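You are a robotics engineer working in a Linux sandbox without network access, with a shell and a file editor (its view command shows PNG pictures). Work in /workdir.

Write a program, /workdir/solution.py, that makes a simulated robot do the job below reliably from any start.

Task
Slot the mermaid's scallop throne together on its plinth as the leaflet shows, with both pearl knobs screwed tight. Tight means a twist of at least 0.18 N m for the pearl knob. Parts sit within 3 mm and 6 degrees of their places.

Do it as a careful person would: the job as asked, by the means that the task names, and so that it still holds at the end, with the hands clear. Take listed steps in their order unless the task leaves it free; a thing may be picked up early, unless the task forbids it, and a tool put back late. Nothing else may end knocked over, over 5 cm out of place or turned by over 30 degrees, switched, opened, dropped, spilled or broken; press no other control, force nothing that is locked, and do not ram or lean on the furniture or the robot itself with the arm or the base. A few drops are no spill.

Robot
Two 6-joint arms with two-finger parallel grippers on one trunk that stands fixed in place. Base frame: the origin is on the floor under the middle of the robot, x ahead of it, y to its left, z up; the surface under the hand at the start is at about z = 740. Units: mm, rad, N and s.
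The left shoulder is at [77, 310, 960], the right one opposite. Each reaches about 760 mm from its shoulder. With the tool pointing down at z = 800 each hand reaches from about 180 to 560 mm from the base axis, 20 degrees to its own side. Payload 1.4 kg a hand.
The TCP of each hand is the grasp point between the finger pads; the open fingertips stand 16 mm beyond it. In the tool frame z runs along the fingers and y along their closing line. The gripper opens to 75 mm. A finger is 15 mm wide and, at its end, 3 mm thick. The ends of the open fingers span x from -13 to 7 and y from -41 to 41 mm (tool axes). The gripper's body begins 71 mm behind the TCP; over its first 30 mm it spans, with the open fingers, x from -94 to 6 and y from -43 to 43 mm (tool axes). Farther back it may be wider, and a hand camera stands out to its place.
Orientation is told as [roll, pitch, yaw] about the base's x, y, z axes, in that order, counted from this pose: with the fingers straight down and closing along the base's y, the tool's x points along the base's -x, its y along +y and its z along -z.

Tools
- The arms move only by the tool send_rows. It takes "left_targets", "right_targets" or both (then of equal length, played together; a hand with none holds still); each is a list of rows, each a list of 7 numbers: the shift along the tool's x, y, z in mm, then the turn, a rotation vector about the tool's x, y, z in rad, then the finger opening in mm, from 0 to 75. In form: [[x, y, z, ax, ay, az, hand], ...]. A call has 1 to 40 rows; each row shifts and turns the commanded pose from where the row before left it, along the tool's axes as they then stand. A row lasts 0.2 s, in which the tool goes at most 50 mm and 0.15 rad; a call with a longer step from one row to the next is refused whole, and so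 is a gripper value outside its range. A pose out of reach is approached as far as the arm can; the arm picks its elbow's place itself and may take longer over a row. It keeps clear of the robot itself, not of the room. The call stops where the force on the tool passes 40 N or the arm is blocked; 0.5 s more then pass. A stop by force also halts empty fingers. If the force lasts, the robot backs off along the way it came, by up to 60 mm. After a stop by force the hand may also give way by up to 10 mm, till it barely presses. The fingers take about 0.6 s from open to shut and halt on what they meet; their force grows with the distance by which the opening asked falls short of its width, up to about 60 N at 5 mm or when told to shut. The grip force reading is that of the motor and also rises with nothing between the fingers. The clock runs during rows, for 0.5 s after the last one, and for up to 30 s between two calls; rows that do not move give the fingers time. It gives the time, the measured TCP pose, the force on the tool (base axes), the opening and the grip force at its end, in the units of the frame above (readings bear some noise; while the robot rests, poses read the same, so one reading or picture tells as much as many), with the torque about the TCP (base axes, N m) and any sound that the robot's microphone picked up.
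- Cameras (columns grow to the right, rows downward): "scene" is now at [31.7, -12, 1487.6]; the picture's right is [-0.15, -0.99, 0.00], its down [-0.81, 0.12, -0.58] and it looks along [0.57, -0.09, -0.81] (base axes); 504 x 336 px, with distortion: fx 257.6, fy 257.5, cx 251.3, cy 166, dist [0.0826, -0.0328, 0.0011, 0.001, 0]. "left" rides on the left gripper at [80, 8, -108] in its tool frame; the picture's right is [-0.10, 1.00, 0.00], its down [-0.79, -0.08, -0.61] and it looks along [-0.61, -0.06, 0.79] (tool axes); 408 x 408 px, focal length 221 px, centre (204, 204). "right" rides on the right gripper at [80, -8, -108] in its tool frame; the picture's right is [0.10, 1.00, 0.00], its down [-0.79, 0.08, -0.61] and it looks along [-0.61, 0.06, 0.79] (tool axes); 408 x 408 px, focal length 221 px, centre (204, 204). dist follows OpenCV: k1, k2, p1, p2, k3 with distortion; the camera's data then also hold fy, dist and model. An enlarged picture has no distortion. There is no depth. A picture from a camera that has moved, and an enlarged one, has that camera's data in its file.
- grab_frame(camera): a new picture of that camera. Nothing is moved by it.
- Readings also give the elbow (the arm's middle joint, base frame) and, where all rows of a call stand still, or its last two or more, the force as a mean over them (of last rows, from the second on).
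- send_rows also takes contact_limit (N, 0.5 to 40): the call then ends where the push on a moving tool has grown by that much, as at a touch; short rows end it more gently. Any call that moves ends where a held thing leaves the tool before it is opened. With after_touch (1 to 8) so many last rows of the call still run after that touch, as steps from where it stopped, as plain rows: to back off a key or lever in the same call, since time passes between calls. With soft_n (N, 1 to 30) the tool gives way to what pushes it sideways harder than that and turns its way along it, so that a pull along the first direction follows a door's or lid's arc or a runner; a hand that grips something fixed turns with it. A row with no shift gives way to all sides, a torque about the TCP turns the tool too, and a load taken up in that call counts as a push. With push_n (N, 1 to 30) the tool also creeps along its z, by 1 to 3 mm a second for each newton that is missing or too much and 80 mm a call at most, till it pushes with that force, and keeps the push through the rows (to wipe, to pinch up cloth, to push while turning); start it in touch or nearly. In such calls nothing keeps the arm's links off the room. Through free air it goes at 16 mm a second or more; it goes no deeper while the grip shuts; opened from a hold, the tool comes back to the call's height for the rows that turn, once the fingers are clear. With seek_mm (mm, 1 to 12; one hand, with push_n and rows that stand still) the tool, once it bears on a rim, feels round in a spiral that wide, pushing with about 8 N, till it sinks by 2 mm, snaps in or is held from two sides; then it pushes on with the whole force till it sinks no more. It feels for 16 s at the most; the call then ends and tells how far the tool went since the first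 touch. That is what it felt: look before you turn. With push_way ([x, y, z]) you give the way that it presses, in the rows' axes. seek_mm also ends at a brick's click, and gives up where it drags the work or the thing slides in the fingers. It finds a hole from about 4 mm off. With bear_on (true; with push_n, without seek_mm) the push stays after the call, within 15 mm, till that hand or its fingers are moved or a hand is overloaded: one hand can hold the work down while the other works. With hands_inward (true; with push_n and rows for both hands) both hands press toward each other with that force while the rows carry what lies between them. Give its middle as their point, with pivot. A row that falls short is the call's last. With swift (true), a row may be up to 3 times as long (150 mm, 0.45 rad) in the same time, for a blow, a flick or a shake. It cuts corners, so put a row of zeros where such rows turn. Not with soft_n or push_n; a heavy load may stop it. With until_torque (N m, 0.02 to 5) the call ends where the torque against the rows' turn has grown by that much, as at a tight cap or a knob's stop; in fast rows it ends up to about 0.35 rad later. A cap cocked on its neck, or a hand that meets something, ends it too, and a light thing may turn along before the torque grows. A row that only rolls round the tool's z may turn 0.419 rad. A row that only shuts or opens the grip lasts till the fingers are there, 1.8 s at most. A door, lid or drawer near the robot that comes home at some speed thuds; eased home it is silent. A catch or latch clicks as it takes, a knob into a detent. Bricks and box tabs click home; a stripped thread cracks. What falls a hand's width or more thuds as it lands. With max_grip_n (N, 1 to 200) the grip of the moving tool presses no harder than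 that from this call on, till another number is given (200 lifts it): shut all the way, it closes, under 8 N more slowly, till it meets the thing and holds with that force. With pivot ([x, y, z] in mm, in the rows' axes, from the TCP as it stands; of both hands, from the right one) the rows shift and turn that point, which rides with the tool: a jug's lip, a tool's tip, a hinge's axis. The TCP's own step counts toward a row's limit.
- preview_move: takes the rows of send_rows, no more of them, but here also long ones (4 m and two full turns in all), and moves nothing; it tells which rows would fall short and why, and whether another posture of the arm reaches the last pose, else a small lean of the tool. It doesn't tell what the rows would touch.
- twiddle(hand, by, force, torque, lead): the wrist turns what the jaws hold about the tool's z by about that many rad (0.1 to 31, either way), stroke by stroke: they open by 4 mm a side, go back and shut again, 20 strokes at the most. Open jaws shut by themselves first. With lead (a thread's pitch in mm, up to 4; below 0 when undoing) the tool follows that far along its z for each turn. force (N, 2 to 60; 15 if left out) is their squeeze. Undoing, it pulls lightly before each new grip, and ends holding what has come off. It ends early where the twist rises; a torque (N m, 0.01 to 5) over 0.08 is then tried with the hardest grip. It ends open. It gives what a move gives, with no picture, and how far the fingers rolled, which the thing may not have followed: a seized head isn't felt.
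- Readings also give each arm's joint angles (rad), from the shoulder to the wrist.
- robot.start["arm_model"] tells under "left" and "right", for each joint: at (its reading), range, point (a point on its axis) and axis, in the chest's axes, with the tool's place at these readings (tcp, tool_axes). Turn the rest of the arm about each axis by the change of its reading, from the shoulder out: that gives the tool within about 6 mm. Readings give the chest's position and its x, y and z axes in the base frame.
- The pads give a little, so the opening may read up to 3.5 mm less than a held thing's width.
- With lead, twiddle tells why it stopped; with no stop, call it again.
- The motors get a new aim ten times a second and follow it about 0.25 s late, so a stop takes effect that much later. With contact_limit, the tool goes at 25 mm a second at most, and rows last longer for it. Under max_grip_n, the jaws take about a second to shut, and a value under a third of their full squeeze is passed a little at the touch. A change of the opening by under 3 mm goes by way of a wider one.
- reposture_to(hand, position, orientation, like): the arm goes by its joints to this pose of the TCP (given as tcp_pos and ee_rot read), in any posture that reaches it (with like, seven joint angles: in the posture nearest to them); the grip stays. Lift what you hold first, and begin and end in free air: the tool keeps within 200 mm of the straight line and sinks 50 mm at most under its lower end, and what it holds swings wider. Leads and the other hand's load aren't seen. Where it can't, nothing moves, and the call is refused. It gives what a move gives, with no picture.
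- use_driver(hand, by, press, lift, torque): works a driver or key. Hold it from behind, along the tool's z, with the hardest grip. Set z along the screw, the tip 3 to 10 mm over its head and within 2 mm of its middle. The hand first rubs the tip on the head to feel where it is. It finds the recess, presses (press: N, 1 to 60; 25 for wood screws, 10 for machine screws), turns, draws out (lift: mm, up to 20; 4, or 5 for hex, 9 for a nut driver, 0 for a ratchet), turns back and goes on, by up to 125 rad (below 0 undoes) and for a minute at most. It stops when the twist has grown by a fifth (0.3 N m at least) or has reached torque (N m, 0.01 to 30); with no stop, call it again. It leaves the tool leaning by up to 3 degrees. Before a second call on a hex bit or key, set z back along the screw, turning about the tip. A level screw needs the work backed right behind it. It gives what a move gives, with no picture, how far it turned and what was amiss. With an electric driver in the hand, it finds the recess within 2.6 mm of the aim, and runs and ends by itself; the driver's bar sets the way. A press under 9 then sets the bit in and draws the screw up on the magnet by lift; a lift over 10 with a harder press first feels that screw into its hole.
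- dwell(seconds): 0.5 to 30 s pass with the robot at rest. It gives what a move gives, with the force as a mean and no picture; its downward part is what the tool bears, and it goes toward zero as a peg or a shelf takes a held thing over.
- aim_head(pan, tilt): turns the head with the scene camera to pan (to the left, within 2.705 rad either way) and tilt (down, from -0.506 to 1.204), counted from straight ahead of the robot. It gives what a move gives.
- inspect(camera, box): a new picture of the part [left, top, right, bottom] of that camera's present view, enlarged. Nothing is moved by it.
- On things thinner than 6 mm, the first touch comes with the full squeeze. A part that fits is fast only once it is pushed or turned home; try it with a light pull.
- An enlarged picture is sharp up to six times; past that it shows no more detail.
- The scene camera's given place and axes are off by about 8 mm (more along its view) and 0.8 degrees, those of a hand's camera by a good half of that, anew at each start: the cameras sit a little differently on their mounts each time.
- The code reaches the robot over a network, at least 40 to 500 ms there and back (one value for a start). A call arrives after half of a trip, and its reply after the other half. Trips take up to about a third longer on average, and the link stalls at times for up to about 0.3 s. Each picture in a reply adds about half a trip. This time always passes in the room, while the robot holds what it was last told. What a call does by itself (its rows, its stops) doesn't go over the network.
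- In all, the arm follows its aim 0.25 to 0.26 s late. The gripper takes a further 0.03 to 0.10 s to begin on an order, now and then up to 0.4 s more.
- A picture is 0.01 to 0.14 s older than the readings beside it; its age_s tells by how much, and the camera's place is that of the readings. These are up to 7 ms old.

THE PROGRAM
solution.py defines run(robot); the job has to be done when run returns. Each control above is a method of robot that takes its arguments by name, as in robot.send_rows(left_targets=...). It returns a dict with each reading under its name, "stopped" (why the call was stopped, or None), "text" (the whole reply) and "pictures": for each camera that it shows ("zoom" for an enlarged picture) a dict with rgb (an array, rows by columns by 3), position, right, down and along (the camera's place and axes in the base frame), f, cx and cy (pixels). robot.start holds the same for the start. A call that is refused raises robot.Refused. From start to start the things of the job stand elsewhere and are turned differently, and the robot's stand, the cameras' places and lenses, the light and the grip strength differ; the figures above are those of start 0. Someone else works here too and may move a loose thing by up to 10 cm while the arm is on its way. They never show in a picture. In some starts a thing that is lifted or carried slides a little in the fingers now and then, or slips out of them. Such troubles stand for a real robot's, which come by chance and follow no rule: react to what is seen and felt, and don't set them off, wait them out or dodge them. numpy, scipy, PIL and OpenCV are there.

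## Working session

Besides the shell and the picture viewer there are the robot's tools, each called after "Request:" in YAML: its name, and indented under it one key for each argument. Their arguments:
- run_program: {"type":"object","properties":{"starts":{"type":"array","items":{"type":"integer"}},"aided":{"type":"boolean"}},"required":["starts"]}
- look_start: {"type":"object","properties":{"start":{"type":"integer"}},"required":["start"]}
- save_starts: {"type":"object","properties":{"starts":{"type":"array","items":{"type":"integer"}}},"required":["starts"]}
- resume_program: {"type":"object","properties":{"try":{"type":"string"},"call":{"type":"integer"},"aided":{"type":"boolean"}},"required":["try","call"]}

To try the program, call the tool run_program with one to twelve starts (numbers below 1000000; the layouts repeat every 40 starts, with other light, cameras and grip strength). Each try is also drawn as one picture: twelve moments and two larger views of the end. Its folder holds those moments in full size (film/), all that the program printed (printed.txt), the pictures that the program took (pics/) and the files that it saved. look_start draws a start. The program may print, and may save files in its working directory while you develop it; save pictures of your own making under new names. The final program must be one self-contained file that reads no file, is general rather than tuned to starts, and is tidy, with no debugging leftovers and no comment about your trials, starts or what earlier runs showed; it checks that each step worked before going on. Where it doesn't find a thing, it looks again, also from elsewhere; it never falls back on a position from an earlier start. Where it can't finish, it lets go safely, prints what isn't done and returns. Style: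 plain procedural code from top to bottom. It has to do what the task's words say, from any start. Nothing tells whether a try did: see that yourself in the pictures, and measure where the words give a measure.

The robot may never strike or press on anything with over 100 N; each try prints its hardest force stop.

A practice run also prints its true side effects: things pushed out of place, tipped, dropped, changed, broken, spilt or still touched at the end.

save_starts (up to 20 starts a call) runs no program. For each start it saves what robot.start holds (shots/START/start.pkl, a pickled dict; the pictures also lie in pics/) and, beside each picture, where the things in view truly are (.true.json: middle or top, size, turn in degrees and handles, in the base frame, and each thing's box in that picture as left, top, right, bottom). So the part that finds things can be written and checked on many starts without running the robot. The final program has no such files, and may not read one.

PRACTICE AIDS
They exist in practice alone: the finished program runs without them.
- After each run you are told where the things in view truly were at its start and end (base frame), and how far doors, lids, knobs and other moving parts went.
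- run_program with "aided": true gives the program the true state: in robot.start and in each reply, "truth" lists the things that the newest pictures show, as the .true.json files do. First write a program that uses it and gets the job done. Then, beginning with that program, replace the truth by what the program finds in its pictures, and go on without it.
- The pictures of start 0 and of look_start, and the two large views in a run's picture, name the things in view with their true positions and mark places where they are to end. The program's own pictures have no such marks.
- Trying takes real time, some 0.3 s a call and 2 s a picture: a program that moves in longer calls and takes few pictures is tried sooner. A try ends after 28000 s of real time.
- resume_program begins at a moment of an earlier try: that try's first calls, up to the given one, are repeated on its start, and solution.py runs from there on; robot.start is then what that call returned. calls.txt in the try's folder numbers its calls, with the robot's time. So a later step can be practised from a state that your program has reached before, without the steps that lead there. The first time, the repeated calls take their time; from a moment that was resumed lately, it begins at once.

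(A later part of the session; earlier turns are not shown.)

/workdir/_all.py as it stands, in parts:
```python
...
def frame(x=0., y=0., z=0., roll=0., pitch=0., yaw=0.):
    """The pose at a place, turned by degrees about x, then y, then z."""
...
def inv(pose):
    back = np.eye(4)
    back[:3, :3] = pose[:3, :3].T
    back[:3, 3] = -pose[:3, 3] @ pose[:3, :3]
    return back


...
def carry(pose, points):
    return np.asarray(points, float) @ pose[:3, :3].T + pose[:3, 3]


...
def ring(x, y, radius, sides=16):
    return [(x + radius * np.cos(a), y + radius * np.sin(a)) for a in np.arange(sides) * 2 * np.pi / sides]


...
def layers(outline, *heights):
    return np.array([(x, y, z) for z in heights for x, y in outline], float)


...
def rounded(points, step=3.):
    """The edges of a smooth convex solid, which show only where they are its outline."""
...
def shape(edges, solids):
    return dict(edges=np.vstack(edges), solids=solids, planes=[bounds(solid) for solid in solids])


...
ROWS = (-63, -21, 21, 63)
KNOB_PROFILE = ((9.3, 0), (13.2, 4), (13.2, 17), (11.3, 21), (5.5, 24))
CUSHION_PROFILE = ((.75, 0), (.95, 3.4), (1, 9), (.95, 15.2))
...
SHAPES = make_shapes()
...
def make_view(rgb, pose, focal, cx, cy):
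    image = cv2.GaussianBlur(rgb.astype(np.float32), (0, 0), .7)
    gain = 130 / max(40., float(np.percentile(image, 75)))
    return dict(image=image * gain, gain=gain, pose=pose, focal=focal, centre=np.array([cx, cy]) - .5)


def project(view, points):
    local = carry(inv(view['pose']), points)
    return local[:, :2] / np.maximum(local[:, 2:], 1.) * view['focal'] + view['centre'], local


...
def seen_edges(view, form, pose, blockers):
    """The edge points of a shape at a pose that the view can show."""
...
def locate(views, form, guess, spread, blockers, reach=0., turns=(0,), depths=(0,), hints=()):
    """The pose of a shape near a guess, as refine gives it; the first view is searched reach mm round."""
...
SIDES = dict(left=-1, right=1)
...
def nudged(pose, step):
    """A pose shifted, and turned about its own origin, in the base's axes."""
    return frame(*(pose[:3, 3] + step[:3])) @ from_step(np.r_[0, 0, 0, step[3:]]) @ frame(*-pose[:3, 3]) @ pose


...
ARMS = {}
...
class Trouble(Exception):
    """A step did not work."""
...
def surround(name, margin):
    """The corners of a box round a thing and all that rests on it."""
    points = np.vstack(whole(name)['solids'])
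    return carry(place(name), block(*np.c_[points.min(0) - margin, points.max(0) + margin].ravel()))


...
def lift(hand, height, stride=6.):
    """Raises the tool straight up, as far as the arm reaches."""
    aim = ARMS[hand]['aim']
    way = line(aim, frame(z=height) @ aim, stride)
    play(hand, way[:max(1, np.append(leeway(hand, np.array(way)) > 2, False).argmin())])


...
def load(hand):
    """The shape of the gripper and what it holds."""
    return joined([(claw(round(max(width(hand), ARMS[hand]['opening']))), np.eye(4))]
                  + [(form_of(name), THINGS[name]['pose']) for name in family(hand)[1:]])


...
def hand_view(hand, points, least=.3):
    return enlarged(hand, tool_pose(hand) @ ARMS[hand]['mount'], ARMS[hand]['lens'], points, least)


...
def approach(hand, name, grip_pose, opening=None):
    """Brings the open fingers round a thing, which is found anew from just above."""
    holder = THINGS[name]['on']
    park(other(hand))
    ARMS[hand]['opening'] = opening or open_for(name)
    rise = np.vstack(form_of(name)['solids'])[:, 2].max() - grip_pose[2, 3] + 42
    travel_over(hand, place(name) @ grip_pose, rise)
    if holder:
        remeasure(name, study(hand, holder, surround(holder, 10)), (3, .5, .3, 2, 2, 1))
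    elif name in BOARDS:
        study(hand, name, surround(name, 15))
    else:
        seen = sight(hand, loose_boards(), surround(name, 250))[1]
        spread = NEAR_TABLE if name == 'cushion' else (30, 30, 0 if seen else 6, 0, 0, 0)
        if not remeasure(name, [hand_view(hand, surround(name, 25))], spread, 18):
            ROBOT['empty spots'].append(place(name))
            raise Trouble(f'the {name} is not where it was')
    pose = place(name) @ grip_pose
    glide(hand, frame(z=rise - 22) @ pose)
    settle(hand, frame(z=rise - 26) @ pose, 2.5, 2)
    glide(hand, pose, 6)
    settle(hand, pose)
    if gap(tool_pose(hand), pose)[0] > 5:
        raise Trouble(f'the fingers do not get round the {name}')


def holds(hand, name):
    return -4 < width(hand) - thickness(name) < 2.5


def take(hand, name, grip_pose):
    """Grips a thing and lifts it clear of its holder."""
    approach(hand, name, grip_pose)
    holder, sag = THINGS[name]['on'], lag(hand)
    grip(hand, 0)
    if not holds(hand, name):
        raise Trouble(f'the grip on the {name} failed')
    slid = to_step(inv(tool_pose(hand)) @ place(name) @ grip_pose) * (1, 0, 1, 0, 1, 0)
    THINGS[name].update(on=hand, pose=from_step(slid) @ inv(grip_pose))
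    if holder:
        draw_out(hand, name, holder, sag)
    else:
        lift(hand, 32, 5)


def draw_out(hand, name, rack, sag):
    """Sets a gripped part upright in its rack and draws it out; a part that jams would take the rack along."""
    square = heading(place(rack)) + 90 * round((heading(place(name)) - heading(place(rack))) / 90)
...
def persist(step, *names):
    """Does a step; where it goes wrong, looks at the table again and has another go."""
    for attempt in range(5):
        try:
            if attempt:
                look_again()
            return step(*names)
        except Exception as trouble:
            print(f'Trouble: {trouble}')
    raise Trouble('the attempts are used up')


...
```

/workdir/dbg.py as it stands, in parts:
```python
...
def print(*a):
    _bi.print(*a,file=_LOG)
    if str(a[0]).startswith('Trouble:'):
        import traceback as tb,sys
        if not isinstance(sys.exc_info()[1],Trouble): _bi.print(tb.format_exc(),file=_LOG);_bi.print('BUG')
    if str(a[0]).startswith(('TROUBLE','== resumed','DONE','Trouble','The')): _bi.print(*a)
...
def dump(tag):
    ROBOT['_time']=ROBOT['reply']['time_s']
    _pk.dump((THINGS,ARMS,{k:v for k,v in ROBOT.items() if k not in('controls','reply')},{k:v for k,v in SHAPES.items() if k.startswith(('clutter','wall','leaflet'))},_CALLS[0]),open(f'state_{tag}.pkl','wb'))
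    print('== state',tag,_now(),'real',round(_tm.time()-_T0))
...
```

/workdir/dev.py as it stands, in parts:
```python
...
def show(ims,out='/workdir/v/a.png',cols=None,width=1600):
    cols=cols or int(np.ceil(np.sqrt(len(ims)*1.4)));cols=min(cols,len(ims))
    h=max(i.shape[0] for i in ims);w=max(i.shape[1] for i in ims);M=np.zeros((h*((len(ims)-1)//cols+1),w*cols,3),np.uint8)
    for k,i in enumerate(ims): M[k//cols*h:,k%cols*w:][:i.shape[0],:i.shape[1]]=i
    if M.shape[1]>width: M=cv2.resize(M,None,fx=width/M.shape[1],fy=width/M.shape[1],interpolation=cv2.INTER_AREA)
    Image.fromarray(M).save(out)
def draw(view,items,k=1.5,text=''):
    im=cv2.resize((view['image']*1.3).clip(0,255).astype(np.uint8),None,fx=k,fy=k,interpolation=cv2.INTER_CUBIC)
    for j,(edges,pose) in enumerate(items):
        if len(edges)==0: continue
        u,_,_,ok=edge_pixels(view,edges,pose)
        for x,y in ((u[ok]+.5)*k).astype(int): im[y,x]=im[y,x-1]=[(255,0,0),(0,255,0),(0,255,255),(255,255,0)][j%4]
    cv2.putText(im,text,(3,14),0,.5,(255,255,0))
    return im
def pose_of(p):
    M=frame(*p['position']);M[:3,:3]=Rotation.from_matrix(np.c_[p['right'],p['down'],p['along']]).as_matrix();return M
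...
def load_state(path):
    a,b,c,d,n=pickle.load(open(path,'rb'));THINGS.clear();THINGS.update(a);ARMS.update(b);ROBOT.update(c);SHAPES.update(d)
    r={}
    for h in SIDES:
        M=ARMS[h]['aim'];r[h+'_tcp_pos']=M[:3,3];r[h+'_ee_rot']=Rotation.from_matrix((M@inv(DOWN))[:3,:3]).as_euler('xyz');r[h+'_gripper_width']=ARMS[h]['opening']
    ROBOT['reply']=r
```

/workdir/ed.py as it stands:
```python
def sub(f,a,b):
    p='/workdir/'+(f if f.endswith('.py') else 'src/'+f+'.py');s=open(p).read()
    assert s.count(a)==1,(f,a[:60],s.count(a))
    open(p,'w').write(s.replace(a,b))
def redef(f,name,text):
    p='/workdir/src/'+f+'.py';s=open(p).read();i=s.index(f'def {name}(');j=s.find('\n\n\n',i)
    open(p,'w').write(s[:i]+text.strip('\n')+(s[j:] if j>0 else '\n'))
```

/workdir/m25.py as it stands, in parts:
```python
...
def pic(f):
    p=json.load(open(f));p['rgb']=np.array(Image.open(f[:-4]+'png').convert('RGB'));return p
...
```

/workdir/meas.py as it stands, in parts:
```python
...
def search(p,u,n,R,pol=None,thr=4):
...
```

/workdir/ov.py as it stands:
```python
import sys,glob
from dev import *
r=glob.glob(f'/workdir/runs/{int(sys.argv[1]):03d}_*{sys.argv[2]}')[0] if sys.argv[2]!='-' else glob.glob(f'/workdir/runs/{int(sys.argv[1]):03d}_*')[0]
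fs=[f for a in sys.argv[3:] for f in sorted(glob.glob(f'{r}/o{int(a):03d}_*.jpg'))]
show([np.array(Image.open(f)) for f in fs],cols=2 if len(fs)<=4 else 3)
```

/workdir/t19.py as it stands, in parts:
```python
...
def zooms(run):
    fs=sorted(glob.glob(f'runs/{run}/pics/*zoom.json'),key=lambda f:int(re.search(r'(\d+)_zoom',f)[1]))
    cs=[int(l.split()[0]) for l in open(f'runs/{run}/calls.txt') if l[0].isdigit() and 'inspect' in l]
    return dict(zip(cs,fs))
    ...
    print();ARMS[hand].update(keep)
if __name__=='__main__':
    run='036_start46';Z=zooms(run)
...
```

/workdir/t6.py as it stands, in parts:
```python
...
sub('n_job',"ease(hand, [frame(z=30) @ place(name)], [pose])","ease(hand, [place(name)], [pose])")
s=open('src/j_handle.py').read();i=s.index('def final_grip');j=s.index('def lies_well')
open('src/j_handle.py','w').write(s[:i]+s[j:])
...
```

```bash
cd /workdir && sed -n 8,50p runs/036_start46/log.txt | cut -c1-200; sed -n 284,368p runs/036_start46/log.txt | cut -c1-200; python3 ov.py 036 start46 1 2 3 36 38 42
```

```text
    travel [31s #13] left [-0.2  0.2  2.6  0.   0.3 -0.4]
== state setup [31s #13] real 57
STEP 0 arrange
PLAN [ 326. -108.] -80.0 [-105.  -30.] -122.84386498042014
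TAKE [31s #13] knob 1 right tilt 0 reach [58.4]
    travel [68s #14] right [ 0.6 -0.2 -2.9  0.1 -0.1  0.1]
    sight right True share [75] sd [0.7 0.7 2.7 0.3 0.5 0.1] err [-20.5 -14.8 -13.6] [ 4.4 -0.8 -1.5] 
    remeasure knob 1 True share [42] sd  [ 0.8 -0.6 -0.   0.   0.   0. ] o1
   at grip [72s #18] [-0.9  0.1 -0.3 -0.1  0.3 -0.2]
   >> 20 send_rows stopped in row 7 (right hand): the held thing left the tool; the commanded pose is now the measured one ['stopped in row 7 (right hand): the held thing left the tool; the commanded 
   taken [76s #20] width 0.0 lag [0. 0. 0.] z 24.0
    travel [81s #21] right [-0.2 -0.5 -1.9  0.1 -0.1  0.1]
    sight right True share [82] sd [0.1 0.2 0.2 0.1 0.1 0.1] err [-21.   -7.9   0.1] [-1.   1.2 -0.7] 
  FAIL bring the knob 1 has slipped out of the fingers -
Trouble: the knob 1 has slipped out of the fingers
LOOK [84s #23]
== state trouble23 [84s #23] real 161
    travel [93s #28] right [-0.1 -0.4  1.1  0.   0.5 -0.1]
PLAN [ 302. -108.] -80.0 [-120.  -30.] -122.87572303102512
TAKE [93s #31] knob 1 right tilt 0 reach [45.8]
    travel [128s #32] right [ 0.6  0.3 -2.5  0.1 -0.3  0.5]
    sight right True share [93] sd [0.5 1.1 3.  0.5 0.5 0.2] err [-21.4  -9.2 -26. ] [-3.4 -0.5 -0.8] 
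    remeasure knob 1 False share [35] sd  [0. 0. 0. 0. 0. 0.] o2
  FAIL approach the knob 1 is not where it was share [35] sd [0.2 0.1 0.  0.  0.  0. ]
  FAIL take the knob 1 is not where it was share [35] sd [0.2 0.1 0.  0.  0.  0. ]
Trouble: the knob 1 is not where it was
LOOK [128s #34]
== state trouble34 [128s #34] real 232
    travel [141s #39] right [-1.7 -0.4 -0.1  0.2  0.3 -0.3]
    travel [145s #43] left [-1.4  0.7 -1.4  0.2  0.  -0.6]
    sight left True share [84] sd [0.1 0.2 0.2 0.1 0.  0. ] err [-23.9  -8.3   0.7] [-1.7 -1.6  1.7] 
    travel [149s #45] left [-0.4  0.8  3.3 -0.4  0.2 -0.4]
    travel [152s #46] right [-0.6  0.8 -2.6 -0.3 -0.1  0.2]
    sight right True share [87] sd [0.1 0.1 0.1 0.1 0.  0. ] err [-21.9  -8.8  -1.4] [-0.7  1.4 -0.8] 
    travel [156s #48] right [0.6 0.5 1.5 0.2 0.2 0.1]
PLAN [ 314. -108.] -80.0 [-105.  -30.] -122.88072299265042
TAKE [156s #48] knob 2 right tilt 0 reach [97.8]
    travel [190s #49] right [-1.   0.7 -2.  -0.5 -0.7  0. ]
    sight right True share [92] sd [0.8 0.5 1.3 0.4 0.2 0.1] err [-18.5 -12.5  -0.1] [-1.8  1.  -1. ] 
    remeasure knob 2 True share [56] sd  [-1.1 -1.6 -0.  -0.  -0.  -0. ] o3
   at grip [194s #54] [ 0.  -0.3 -0.5  0.3 -0.2 -0.3]
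   taken [197s #56] width 25.4 lag [1.7 2.7 2.8] z 27.8
    travel [201s #57] right [-0.2 -0.5 -2.1  0.4  0.1 -0. ]
== state 07 [595s #281] real 1059
STEP 7 fit knob 1
Trouble: no hand can fit the knob 1
LOOK [595s #281]
== state trouble281 [595s #281] real 1061
    travel [607s #286] right [-1.7  0.9  3.6 -0.4  0.1 -0. ]
TAKE [607s #289] knob 1 right tilt 35 reach [111.1]
    travel [621s #290] right [-3.   1.5 -0.8 -0.6 -0.4 -0.2]
    sight right True share [77] sd [0.1 0.2 0.2 0.1 0.  0. ] err [-19.7 -12.9  -7. ] [-2.1  1.2 -0.6] 
    remeasure knob 1 True share [49] sd  [-0.4 -0.1  0.   0.  -0.  -0. ] o36
  FAIL approach the fingers do not get round the knob 1 share [49] sd [0.1 0.2 0.  0.  0.  0. ]
  FAIL take the fingers do not get round the knob 1 share [49] sd [0.1 0.2 0.  0.  0.  0. ]
Trouble: the fingers do not get round the knob 1
LOOK [628s #299]
== state trouble299 [628s #299] real 1109
    travel [640s #304] right [-2.   1.3  3.  -0.1 -0.  -0.4]
TAKE [640s #307] knob 1 right tilt 35 reach [110.8]
    travel [655s #308] right [-3.6  0.9  0.  -0.3 -0.2 -0.1]
    sight right True share [76] sd [0.1 0.2 0.2 0.1 0.  0. ] err [-19.4 -12.7  -7.2] [-1.9  1.2 -0.6] 
    remeasure knob 1 True share [49] sd  [-0.3 -0.   0.   0.  -0.  -0. ] o37
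   at grip [659s #313] [ 0.2 -0.5 -0.3  0.3 -0.1  0.1]
   taken [663s #315] width 25.5 lag [ 2.3 -0.4  6.3] z 24.6
    travel [668s #316] right [-3.3 -0.5  3.2 -0.4  0.  -0.4]
    sight right True share [69] sd [0.4 0.1 0.1 0.1 0.1 0.1] err [-20.8  -5.9  -1.9] [-0.   2.1 -0.6] 
     bring 318 F [0. 0. 0.] want [0. 0. 0.] miss [-0.9  0.2  0.8] ang [-0.1 -0.  -0.1] lag [-1.8 -4.1 -0.1]
     bring 319 F [ 0.   0.  -2.5] want [0. 0. 0.] miss [-3.8 -0.6 -0.1] ang [ 0.1  0.9 -0. ] lag [-4.1 -4.9 -4. ]
     bring 320 F [0. 0. 0.] want [0. 0. 0.] miss [1.8 0.1 1. ] ang [ 0.2 -0.4  0. ] lag [-3.5 -4.1 -1.1]
TAKE [677s #322] knob 1 right tilt 0 reach [115.2]
    travel [681s #323] right [-2.6  2.6  1.8 -0.3 -0.3 -0.3]
    sight right True share [84] sd [0.1 0.1 0.1 0.1 0.  0. ] err [-20.5  -7.2   0.2] [ 0.2  1.3 -0.8] 
    remeasure knob 1 False share [39] sd  [0. 0. 0. 0. 0. 0.] o38
  FAIL approach the knob 1 is not where it was share [39] sd [0.1 0.1 0.  0.  0.  0. ]
  FAIL take the knob 1 is not where it was share [39] sd [0.1 0.1 0.  0.  0.  0. ]
Trouble: the knob 1 is not where it was
LOOK [681s #325]
== state trouble325 [681s #325] real 1199
    travel [691s #330] right [-2.8  0.5  5.9 -0.2  0.5 -0.3]
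    travel [695s #334] left [-0.4  1.2  0.8  0.2  0.3 -0.4]
    sight left True share [80] sd [0.1 0.2 0.2 0.1 0.1 0. ] err [-23.7  -8.8   1.2] [-1.6 -1.6  1.4] 
    travel [699s #336] left [-0.8 -0.5  4.5 -0.1  0.3 -0.6]
    travel [703s #337] right [-0.9  3.2 -0.2 -0.6  0.1 -0.3]
    sight right True share [85] sd [0.1 0.1 0.1 0.1 0.  0. ] err [-21.7  -9.1  -1.4] [-0.7  1.5 -0.8] 
    travel [707s #339] right [-1.9  1.1  5.3 -0.1  0.4 -0.4]
    travel [710s #340] left [-0.2 -0.1  1.1  0.3  0.2 -0.3]
    sight left True share [67] sd [0.2 0.3 0.8 0.1 0.1 0.1] err [-23.7  -5.    3.9] [-1.7 -2.2  1.7] 
    travel [714s #342] left [-1.8 -0.2  3.6 -0.1  0.  -0.2]
    travel [718s #343] right [-0.4  1.8  1.7 -0.3  0.1 -0.5]
    sight right False share [87] sd [1.7 1.4 8.6 0.4 3.9 0.6] err [-20.1  -6.4  -2.8] [-0.6  1.4 -0.6] o39
    travel [723s #345] right [-3.4 -0.9  4.1 -0.2  0.3 -0.3]
    travel [726s #346] right [-3.5  1.6 -0.8 -0.2 -0.2 -0.4]
    sight right True share [90] sd [0.1 0.2 0.3 0.1 0.1 0. ] err [-22.2  -4.5  -0.9] [ 1.   1.4 -0.8] 
    travel [729s #348] right [-1.5 -1.   5.8 -0.5  0.6 -0.2]
TAKE [729s #348] knob 1 right tilt 0 reach [50.1]
    travel [736s #349] right [ 1.2  3.8  0.4 -0.   0.4 -0.6]
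    sight right True share [81] sd [0.1 0.2 0.6 0.2 0.1 0.1] err [-19.4  -7.3  -1.4] [ 0.2  1.2 -0.9] 
    remeasure knob 1 False share [38] sd  [0. 0. 0. 0. 0. 0.] o40
  FAIL approach the knob 1 is not where it was share [38] sd [0.1 0.1 0.  0.  0.  0. ]
  FAIL take the knob 1 is not where it was share [38] sd [0.1 0.1 0.  0.  0.  0. ]
Trouble: the knob 1 is not where it was
LOOK [736s #351]
== state trouble351 [736s #351] real 1269
    travel [746s #356] right [-1.9  1.7  6.  -0.3  0.4  0.1]
    travel [750s #360] left [-2.6  0.   0.1  0.3  0.1 -0.3]
    sight left True share [81] sd [0.1 0.2 0.2 0.1 0.  0. ] err [-23.7  -8.9   1.1] [-1.8 -1.5  1.6] 
    travel [754s #362] left [-0.5 -0.6  3.4 -0.1  0.2 -0.3]
    travel [758s #363] right [-2.8  1.8  0.9 -0.7 -0.1 -0.6]
    sight right True share [84] sd [0.1 0.1 0.1 0.1 0.  0. ] err [-21.8  -9.4  -1.3] [-0.6  1.3 -0.9] 
    travel [761s #365] right [-1.1  0.7  8.6 -0.2  0.7 -0.1]
    travel [765s #366] left [-0.7  0.2 -1.1  0.2 -0.1 -0.4]
    sight left True share [66] sd [0.2 0.3 0.8 0.1 0.1 0.1] err [-23.3  -4.6   4.3] [-1.7 -2.3  1.7] 
    travel [769s #368] left [-1.7 -1.   2.9 -0.2  0.  -0.3]
    travel [773s #369] right [ 0.2  1.9  0.7 -0.3  0.1 -0.3]
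    sight right False share [87] sd [1.6 1.4 8.6 0.4 3.9 0.6] err [-20.3  -6.9  -2.2] [-0.6  1.2 -0.7] o41
    travel [778s #371] right [-1.9  0.9  4.3 -0.2  0.4 -0. ]
    travel [781s #372] right [-2.5  1.1  2.2 -0.4 -0.2 -0.3]
    sight right True share [90] sd [0.1 0.2 0.3 0.1 0.1 0. ] err [-22.   -3.6   0.1] [ 0.7  1.3 -0.8] 
    travel [784s #374] right [-1.8  0.   6.3 -0.1  0.6  0. ]
TAKE [784s #374] knob 1 right tilt 0 reach [76.8]
    travel [792s #375] right [ 1.   2.8  0.3 -0.3  0.4 -0.5]
    sight right True share [80] sd [0.1 0.1 0.3 0.1 0.1 0.1] err [-19.8  -7.8  -0.9] [-0.2  1.1 -0.8] 
    remeasure knob 1 False share [10] sd  [0. 0. 0. 0. 0. 0.] o42
  FAIL approach the knob 1 is not where it was share [10] sd [0.3 0.1 0.  0.  0.  0. ]
  FAIL take the knob 1 is not where it was share [10] sd [0.3 0.1 0.  0.  0.  0. ]
Trouble: the knob 1 is not where it was
TROUBLE [792s #377] Trouble('the attempts are used up')
```

View /workdir/v/a.png

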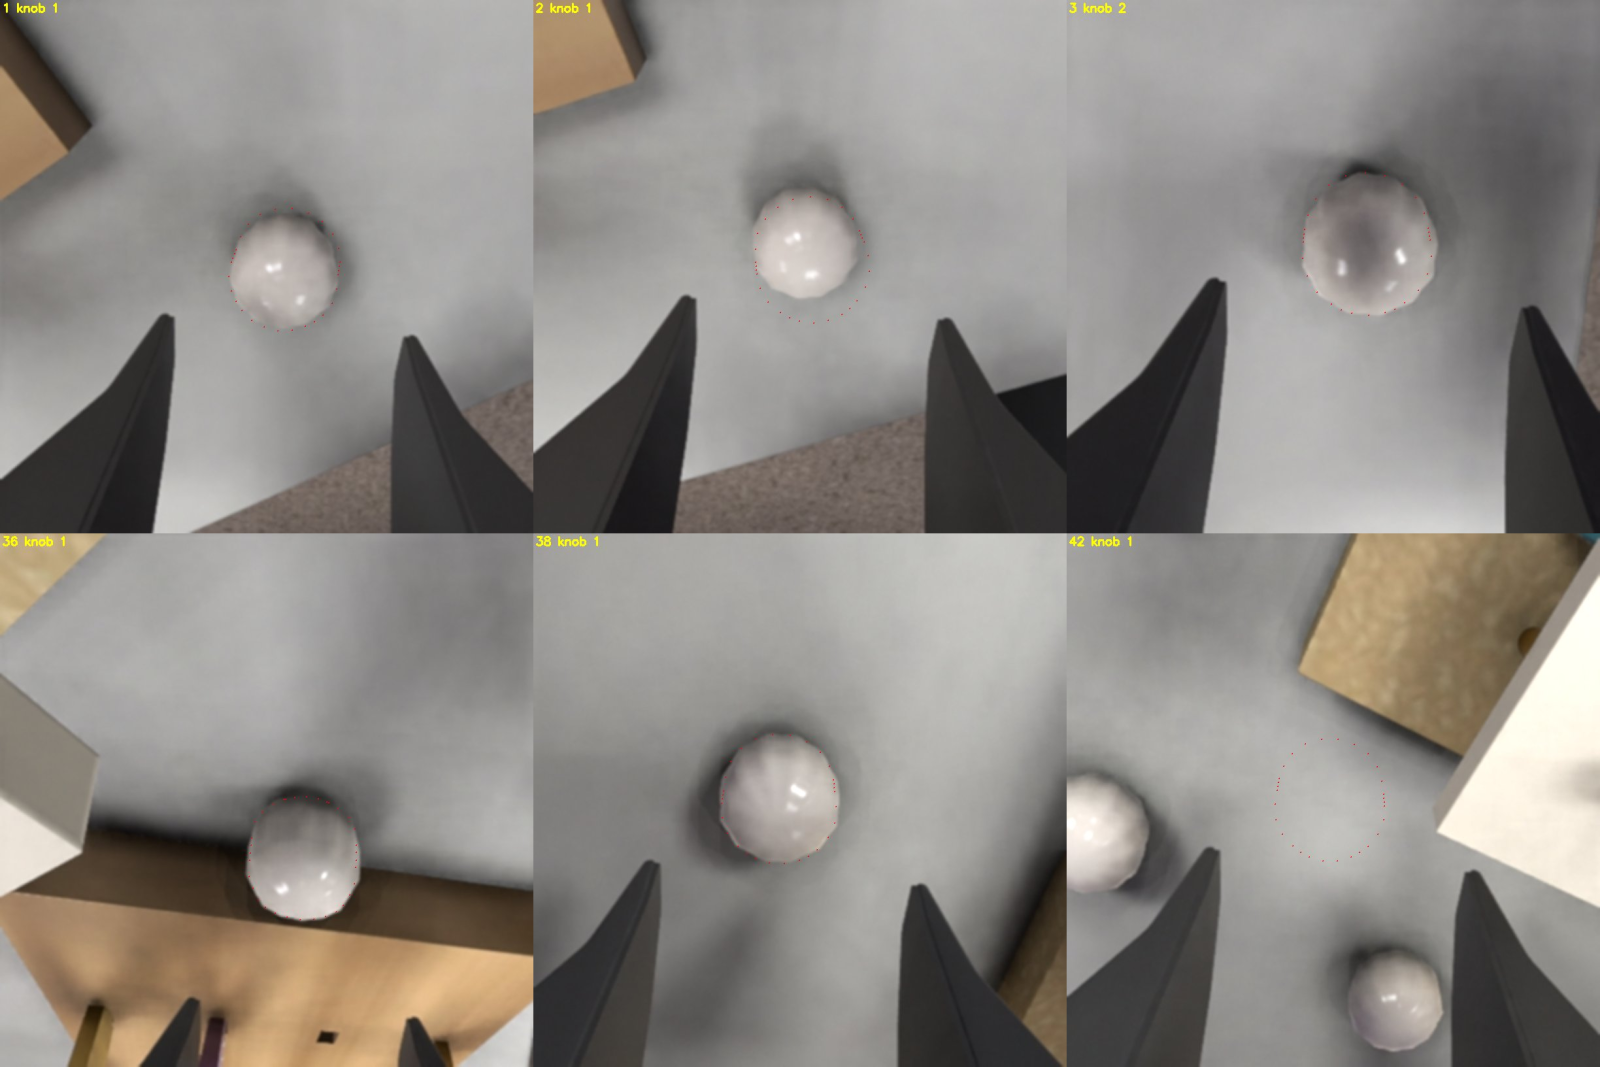

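```bash
cd /workdir && cat > t22.py <<'EOF'
from t19 import *
def knob_views():
    out=[]
    for run in sorted(glob.glob('runs/03[3-6]_*')):
        run=run[5:];L=open(f'runs/{run}/log.txt').read().split('\n');Z=zooms(run)
        if not os.path.exists(f'runs/{run}/state_setup.pkl'): continue
        load_state(f'runs/{run}/state_setup.pkl')
        for i,l in enumerate(L):
            if l.startswith('TAKE') and 'knob' in l and i+3<len(L) and 'sight' in L[i+2] and 'remeasure' in L[i+3]:
                n=int(re.search(r'#(\d+)',L[i+1])[1]);hand=L[i+1].split(']')[1].split()[0]
                sd=[float(x) for x in re.search(r'sd \[([^\]]*)\]',L[i+2])[1].split()]
                e=re.search(r'err \[([^\]]*)\] \[([^\]]*)\]',L[i+2]);e=np.r_[[float(x) for x in e[1].split()],np.radians([float(x) for x in e[2].split()])]
                if n+2 not in Z or max(sd[:3])>.8: continue
                p=pic(Z[n+2]);side=SIDES[hand];read=pose_of(p)@inv(frame(79.6,-7.9*side,-107.9,-37.75,0,90-5.6*side))
                cam=nudged(read,e)@ARMS[hand]['mount'];v=make_view(p['rgb'],cam,p['f'],p['cx'],p['cy'])
                ray=cam[:3,:3]@np.r_[(203.5-v['centre'])/v['focal'],1];at=cam[:3,3]+ray*(752-cam[2,3])/ray[2]
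                out.append((run,n,L[i+3].split('[')[1][:2],v,frame(*at[:2],740),p))
    return out
if __name__=='__main__':
    V=knob_views();pickle.dump(V,open('knobviews.pkl','wb'));ims=[]
    for run,n,sh,v,g,p in V:
        pose,s,_=locate([v],SHAPES['knob'],g,(30,30,0,0,0,0),[[]],18)
        e=seen_edges(v,SHAPES['knob'],pose,[]);u=project(v,carry(pose,(0,0,12))[None])[0][0]
        im=draw(v,[(e,pose)],3,'');x,y=(u*3).astype(int).clip(190,408*3-190);im=im[y-190:y+190,x-190:x+190].copy();cv2.putText(im,f'{run} {sh} {s[0]:.2f}',(3,14),0,.5,(255,255,0));ims.append(im)
    print(len(ims));show(ims,cols=6,width=2280)
EOF
python3 t22.py | head
```

```text
32
```

View /workdir/v/a.png

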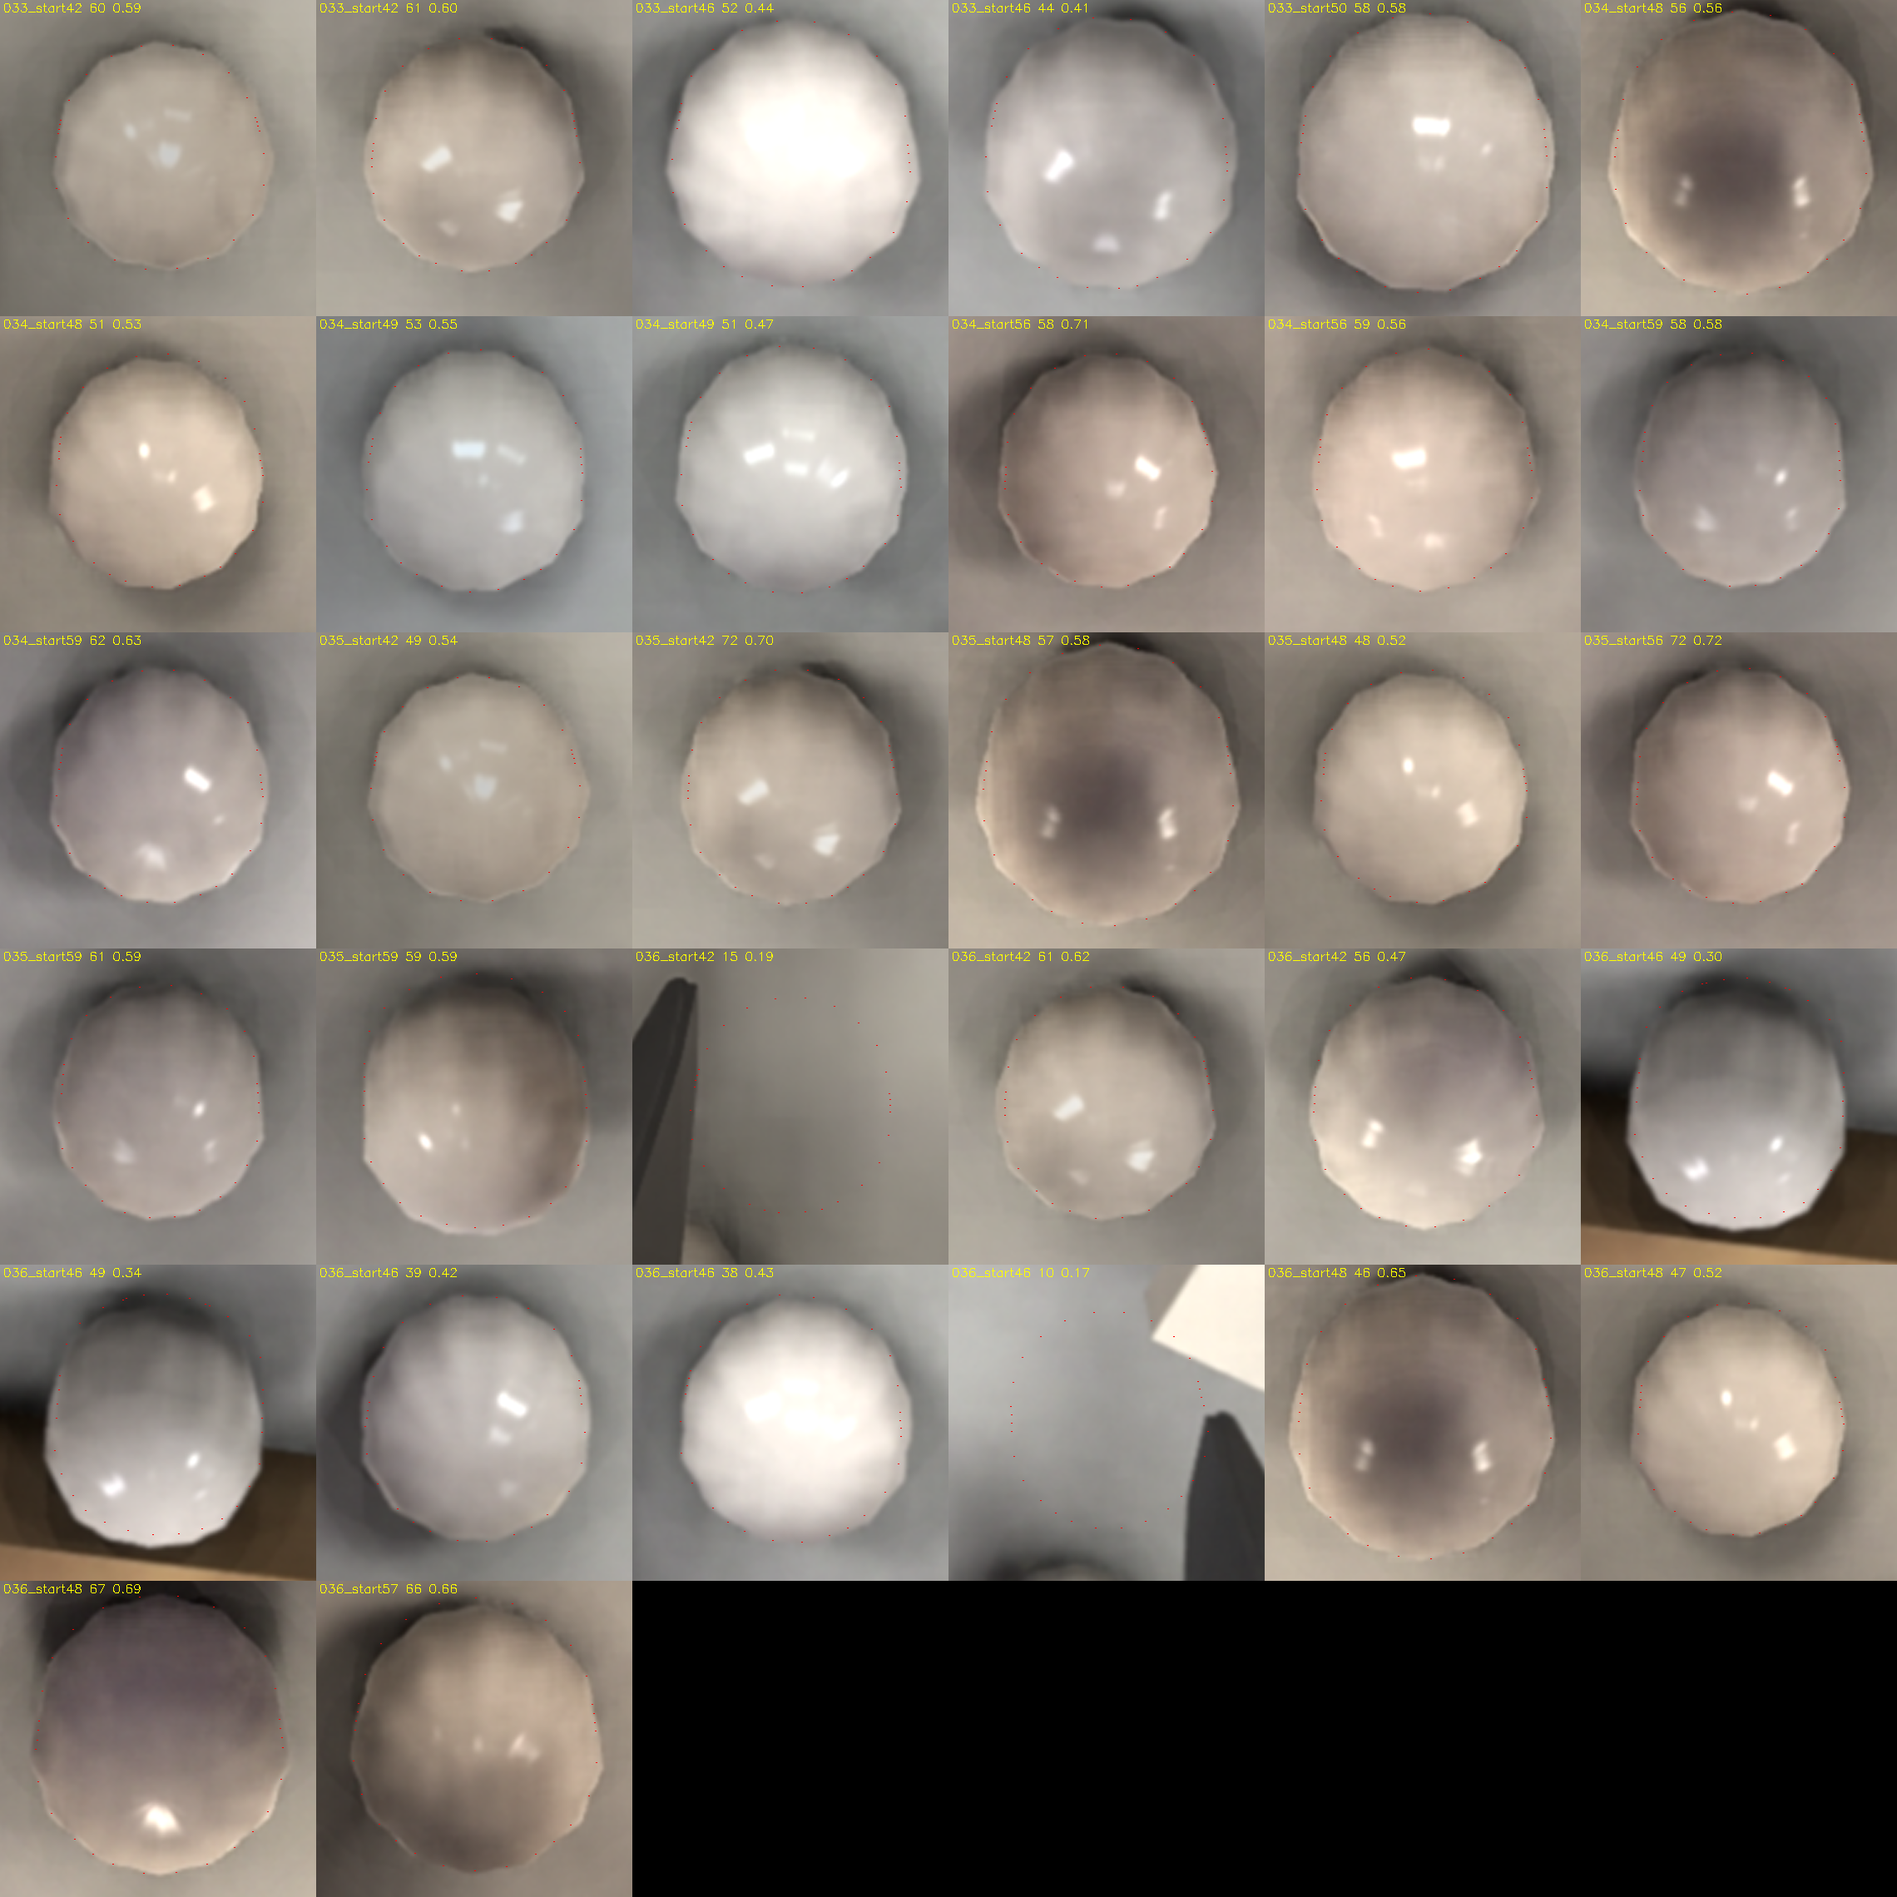

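```bash
cd /workdir && cat > t23.py <<'EOF'
from dev import *
V=pickle.load(open('knobviews.pkl','rb'))
def form(prof,n=20):
    b=np.vstack([layers(ring(0,0,r,n),z) for r,z in prof]);return shape([rounded(b)],[b[::2]])
P=[locate([v],SHAPES['knob'],g,(30,30,0,0,0,0),[[]],18)[0] for _,_,_,v,g,_ in V]
good=[i for i,x in enumerate(V) if int(x[2])>30]
def score(prof):
    f=form(prof);return np.array([locate([V[i][3]],f,P[i],(30,30,0,0,0,0),[[]])[1][0] for i in good])
prof=np.array([(9.3,0),(12.6,4),(13.6,9),(13.8,14),(13.1,17.5),(11.3,21),(5.5,24)])
best=score(prof).mean();print(score(KNOB_PROFILE).mean(),best)
for d in (.5,.25):
  for _ in range(2):
    for i in range(len(prof)):
        for s in (d,-d):
            q=prof.copy();q[i,int(i==6)]+=s;v=score(q).mean()
            if v>best+.001: best,prof=v,q;break
    print(best,prof.tolist(),flush=True)
print(np.sort(score(prof)))
EOF
timeout 550 python3 t23.py | head -20; cat k1.txt k2.txt | cut -c1-160
```

```text
0.538925920014486 0.6454232010853118
0.6501499835613429 [[8.8, 0.0], [13.1, 4.0], [13.6, 9.0], [13.8, 14.0], [13.1, 17.5], [11.3, 21.0], [5.5, 24.0]]
0.6615148921643735 [[8.3, 0.0], [13.1, 4.0], [13.6, 9.0], [13.8, 14.0], [13.1, 17.5], [11.3, 21.0], [5.5, 24.0]]
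0.6812792807535156 [[8.3, 0.0], [12.85, 4.0], [13.85, 9.0], [13.8, 14.0], [13.1, 17.5], [11.3, 21.0], [5.5, 24.0]]
0.6812792807535156 [[8.3, 0.0], [12.85, 4.0], [13.85, 9.0], [13.8, 14.0], [13.1, 17.5], [11.3, 21.0], [5.5, 24.0]]
[0.32 0.4  0.61 0.62 0.64 0.65 0.66 0.66 0.67 0.67 0.68 0.69 0.69 0.7  0.7  0.7  0.71 0.71 0.71 0.72 0.72 0.73 0.73 0.74 0.75 0.75 0.76 0.77 0.78 0.78]
```

```bash
cd /workdir && python3 - <<'EOF'
from ed import *
sub('b_shapes','((9.3, 0), (13.2, 4), (13.2, 17), (11.3, 21), (5.5, 24))','((8.5, 0), (12.85, 4), (13.8, 9), (13.8, 14), (13.1, 17.5), (11.3, 21), (5.5, 24))')
EOF
cat > t24.py <<'EOF'
from dev import *
V=pickle.load(open('knobviews.pkl','rb'))
for k in (1,.75,.6):
    out=[];sh=[]
    for run,n,s,v,g,p in V:
        rgb=cv2.resize(p['rgb'],None,fx=k,fy=k,interpolation=cv2.INTER_AREA);w=make_view(rgb,v['pose'],p['f']*k,p['cx']*k,p['cy']*k)
        pose,s,_=locate([w],SHAPES['knob'],g,(30,30,.5,0,0,0),[[]],18);out.append(s[0]);sh.append(pose[:2,3])
        
    if k==1: ref=np.array(sh)
    print(k,np.round(np.array(out)*100).astype(int),np.linalg.norm(np.array(sh)-ref,axis=1).round(1))
print([round(p['f']) for *_,p in V])
EOF
timeout 550 python3 t24.py | head -20; cat k1.txt k2.txt | cut -c1-160
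```

```text
1 [71 77 61 64 70 72 72 74 75 79 69 68 74 70 76 70 71 78 67 40 13 69 64 69 33 76 63 23 67 68 74 61] [0. 0. 0. 0. 0. 0. 0. 0. 0. 0. 0. 0. 0. 0. 0. 0. 0. 0. 0. 0. 0. 0. 0. 0. 0. 0. 0. 0. 0. 0. 0. 0.]
0.75 [82 78 67 70 78 76 76 80 77 81 78 73 81 80 80 77 78 80 72 55 19 73 69 30 37 81 69 12 74 71 75 67] [ 0.1  0.1  0.1  0.   0.1  0.1  0.   0.1  0.   0.1  0.   0.2  0.1  0.1  0.1  0.   0.   0.2  0.2  0.4  0.1  0.   0.1  2.4  1.9  0.1  0.1 48.1  0.   0.1  0.1  0.1]
0.6 [83 82 70 77 83 83 78 80 80 84 84 78 87 85 82 80 76 82 77 61 22 79 75 36 38 87 69 12 79 75 76 68] [ 0.1  0.1  0.1  0.1  0.1  0.1  0.1  0.1  0.1  0.2  0.1  0.3  0.1  0.1  0.1  0.1  0.1  0.2  0.5  2.2  0.1  0.1  0.1  2.3  0.6  0.2  0.2 45.2  0.1  0.1  0.1  0.1]
[590, 575, 645, 631, 694, 679, 561, 564, 586, 554, 586, 507, 557, 590, 579, 679, 557, 554, 501, 590, 582, 571, 602, 468, 463, 568, 582, 554, 684, 564, 684, 689]
```

```bash
cd /workdir && python3 - <<'EOF'
from ed import *
sub('j_handle','[hand_view(hand, surround(name, 25))]','[hand_view(hand, surround(name, 35))]')
sub('j_handle','''    else:
        lift(hand, 32, 5)
''','''    else:
        lift(hand, 32, 5)
    if not holds(hand, name):
        raise Trouble(f'the {name} has slipped out of the fingers')
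''')
sub('n_job','range(5):\n        try','range(8):\n        try')
EOF
ps aux | grep ksim | head; ls -la k1.txt k2.txt; ls ks | wc -l; cat k1.txt k2.txt | cut -c1-160
```

```text
agent     9789  0.0  0.0   4320  2624 ?        S    05:45   0:00 grep ksim
-rw-r--r-- 1 agent agent 161 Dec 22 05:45 k1.txt
-rw-r--r-- 1 agent agent   0 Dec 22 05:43 k2.txt
95
== 0 OK plinth [408.   0.] -76 drags 3 sim 1002 real 139
     [0] Trouble: (pushed knob 2 to [388.  51.]) 
     [22] Trouble: (pushed cushion to [ 493. -184.]) 
```

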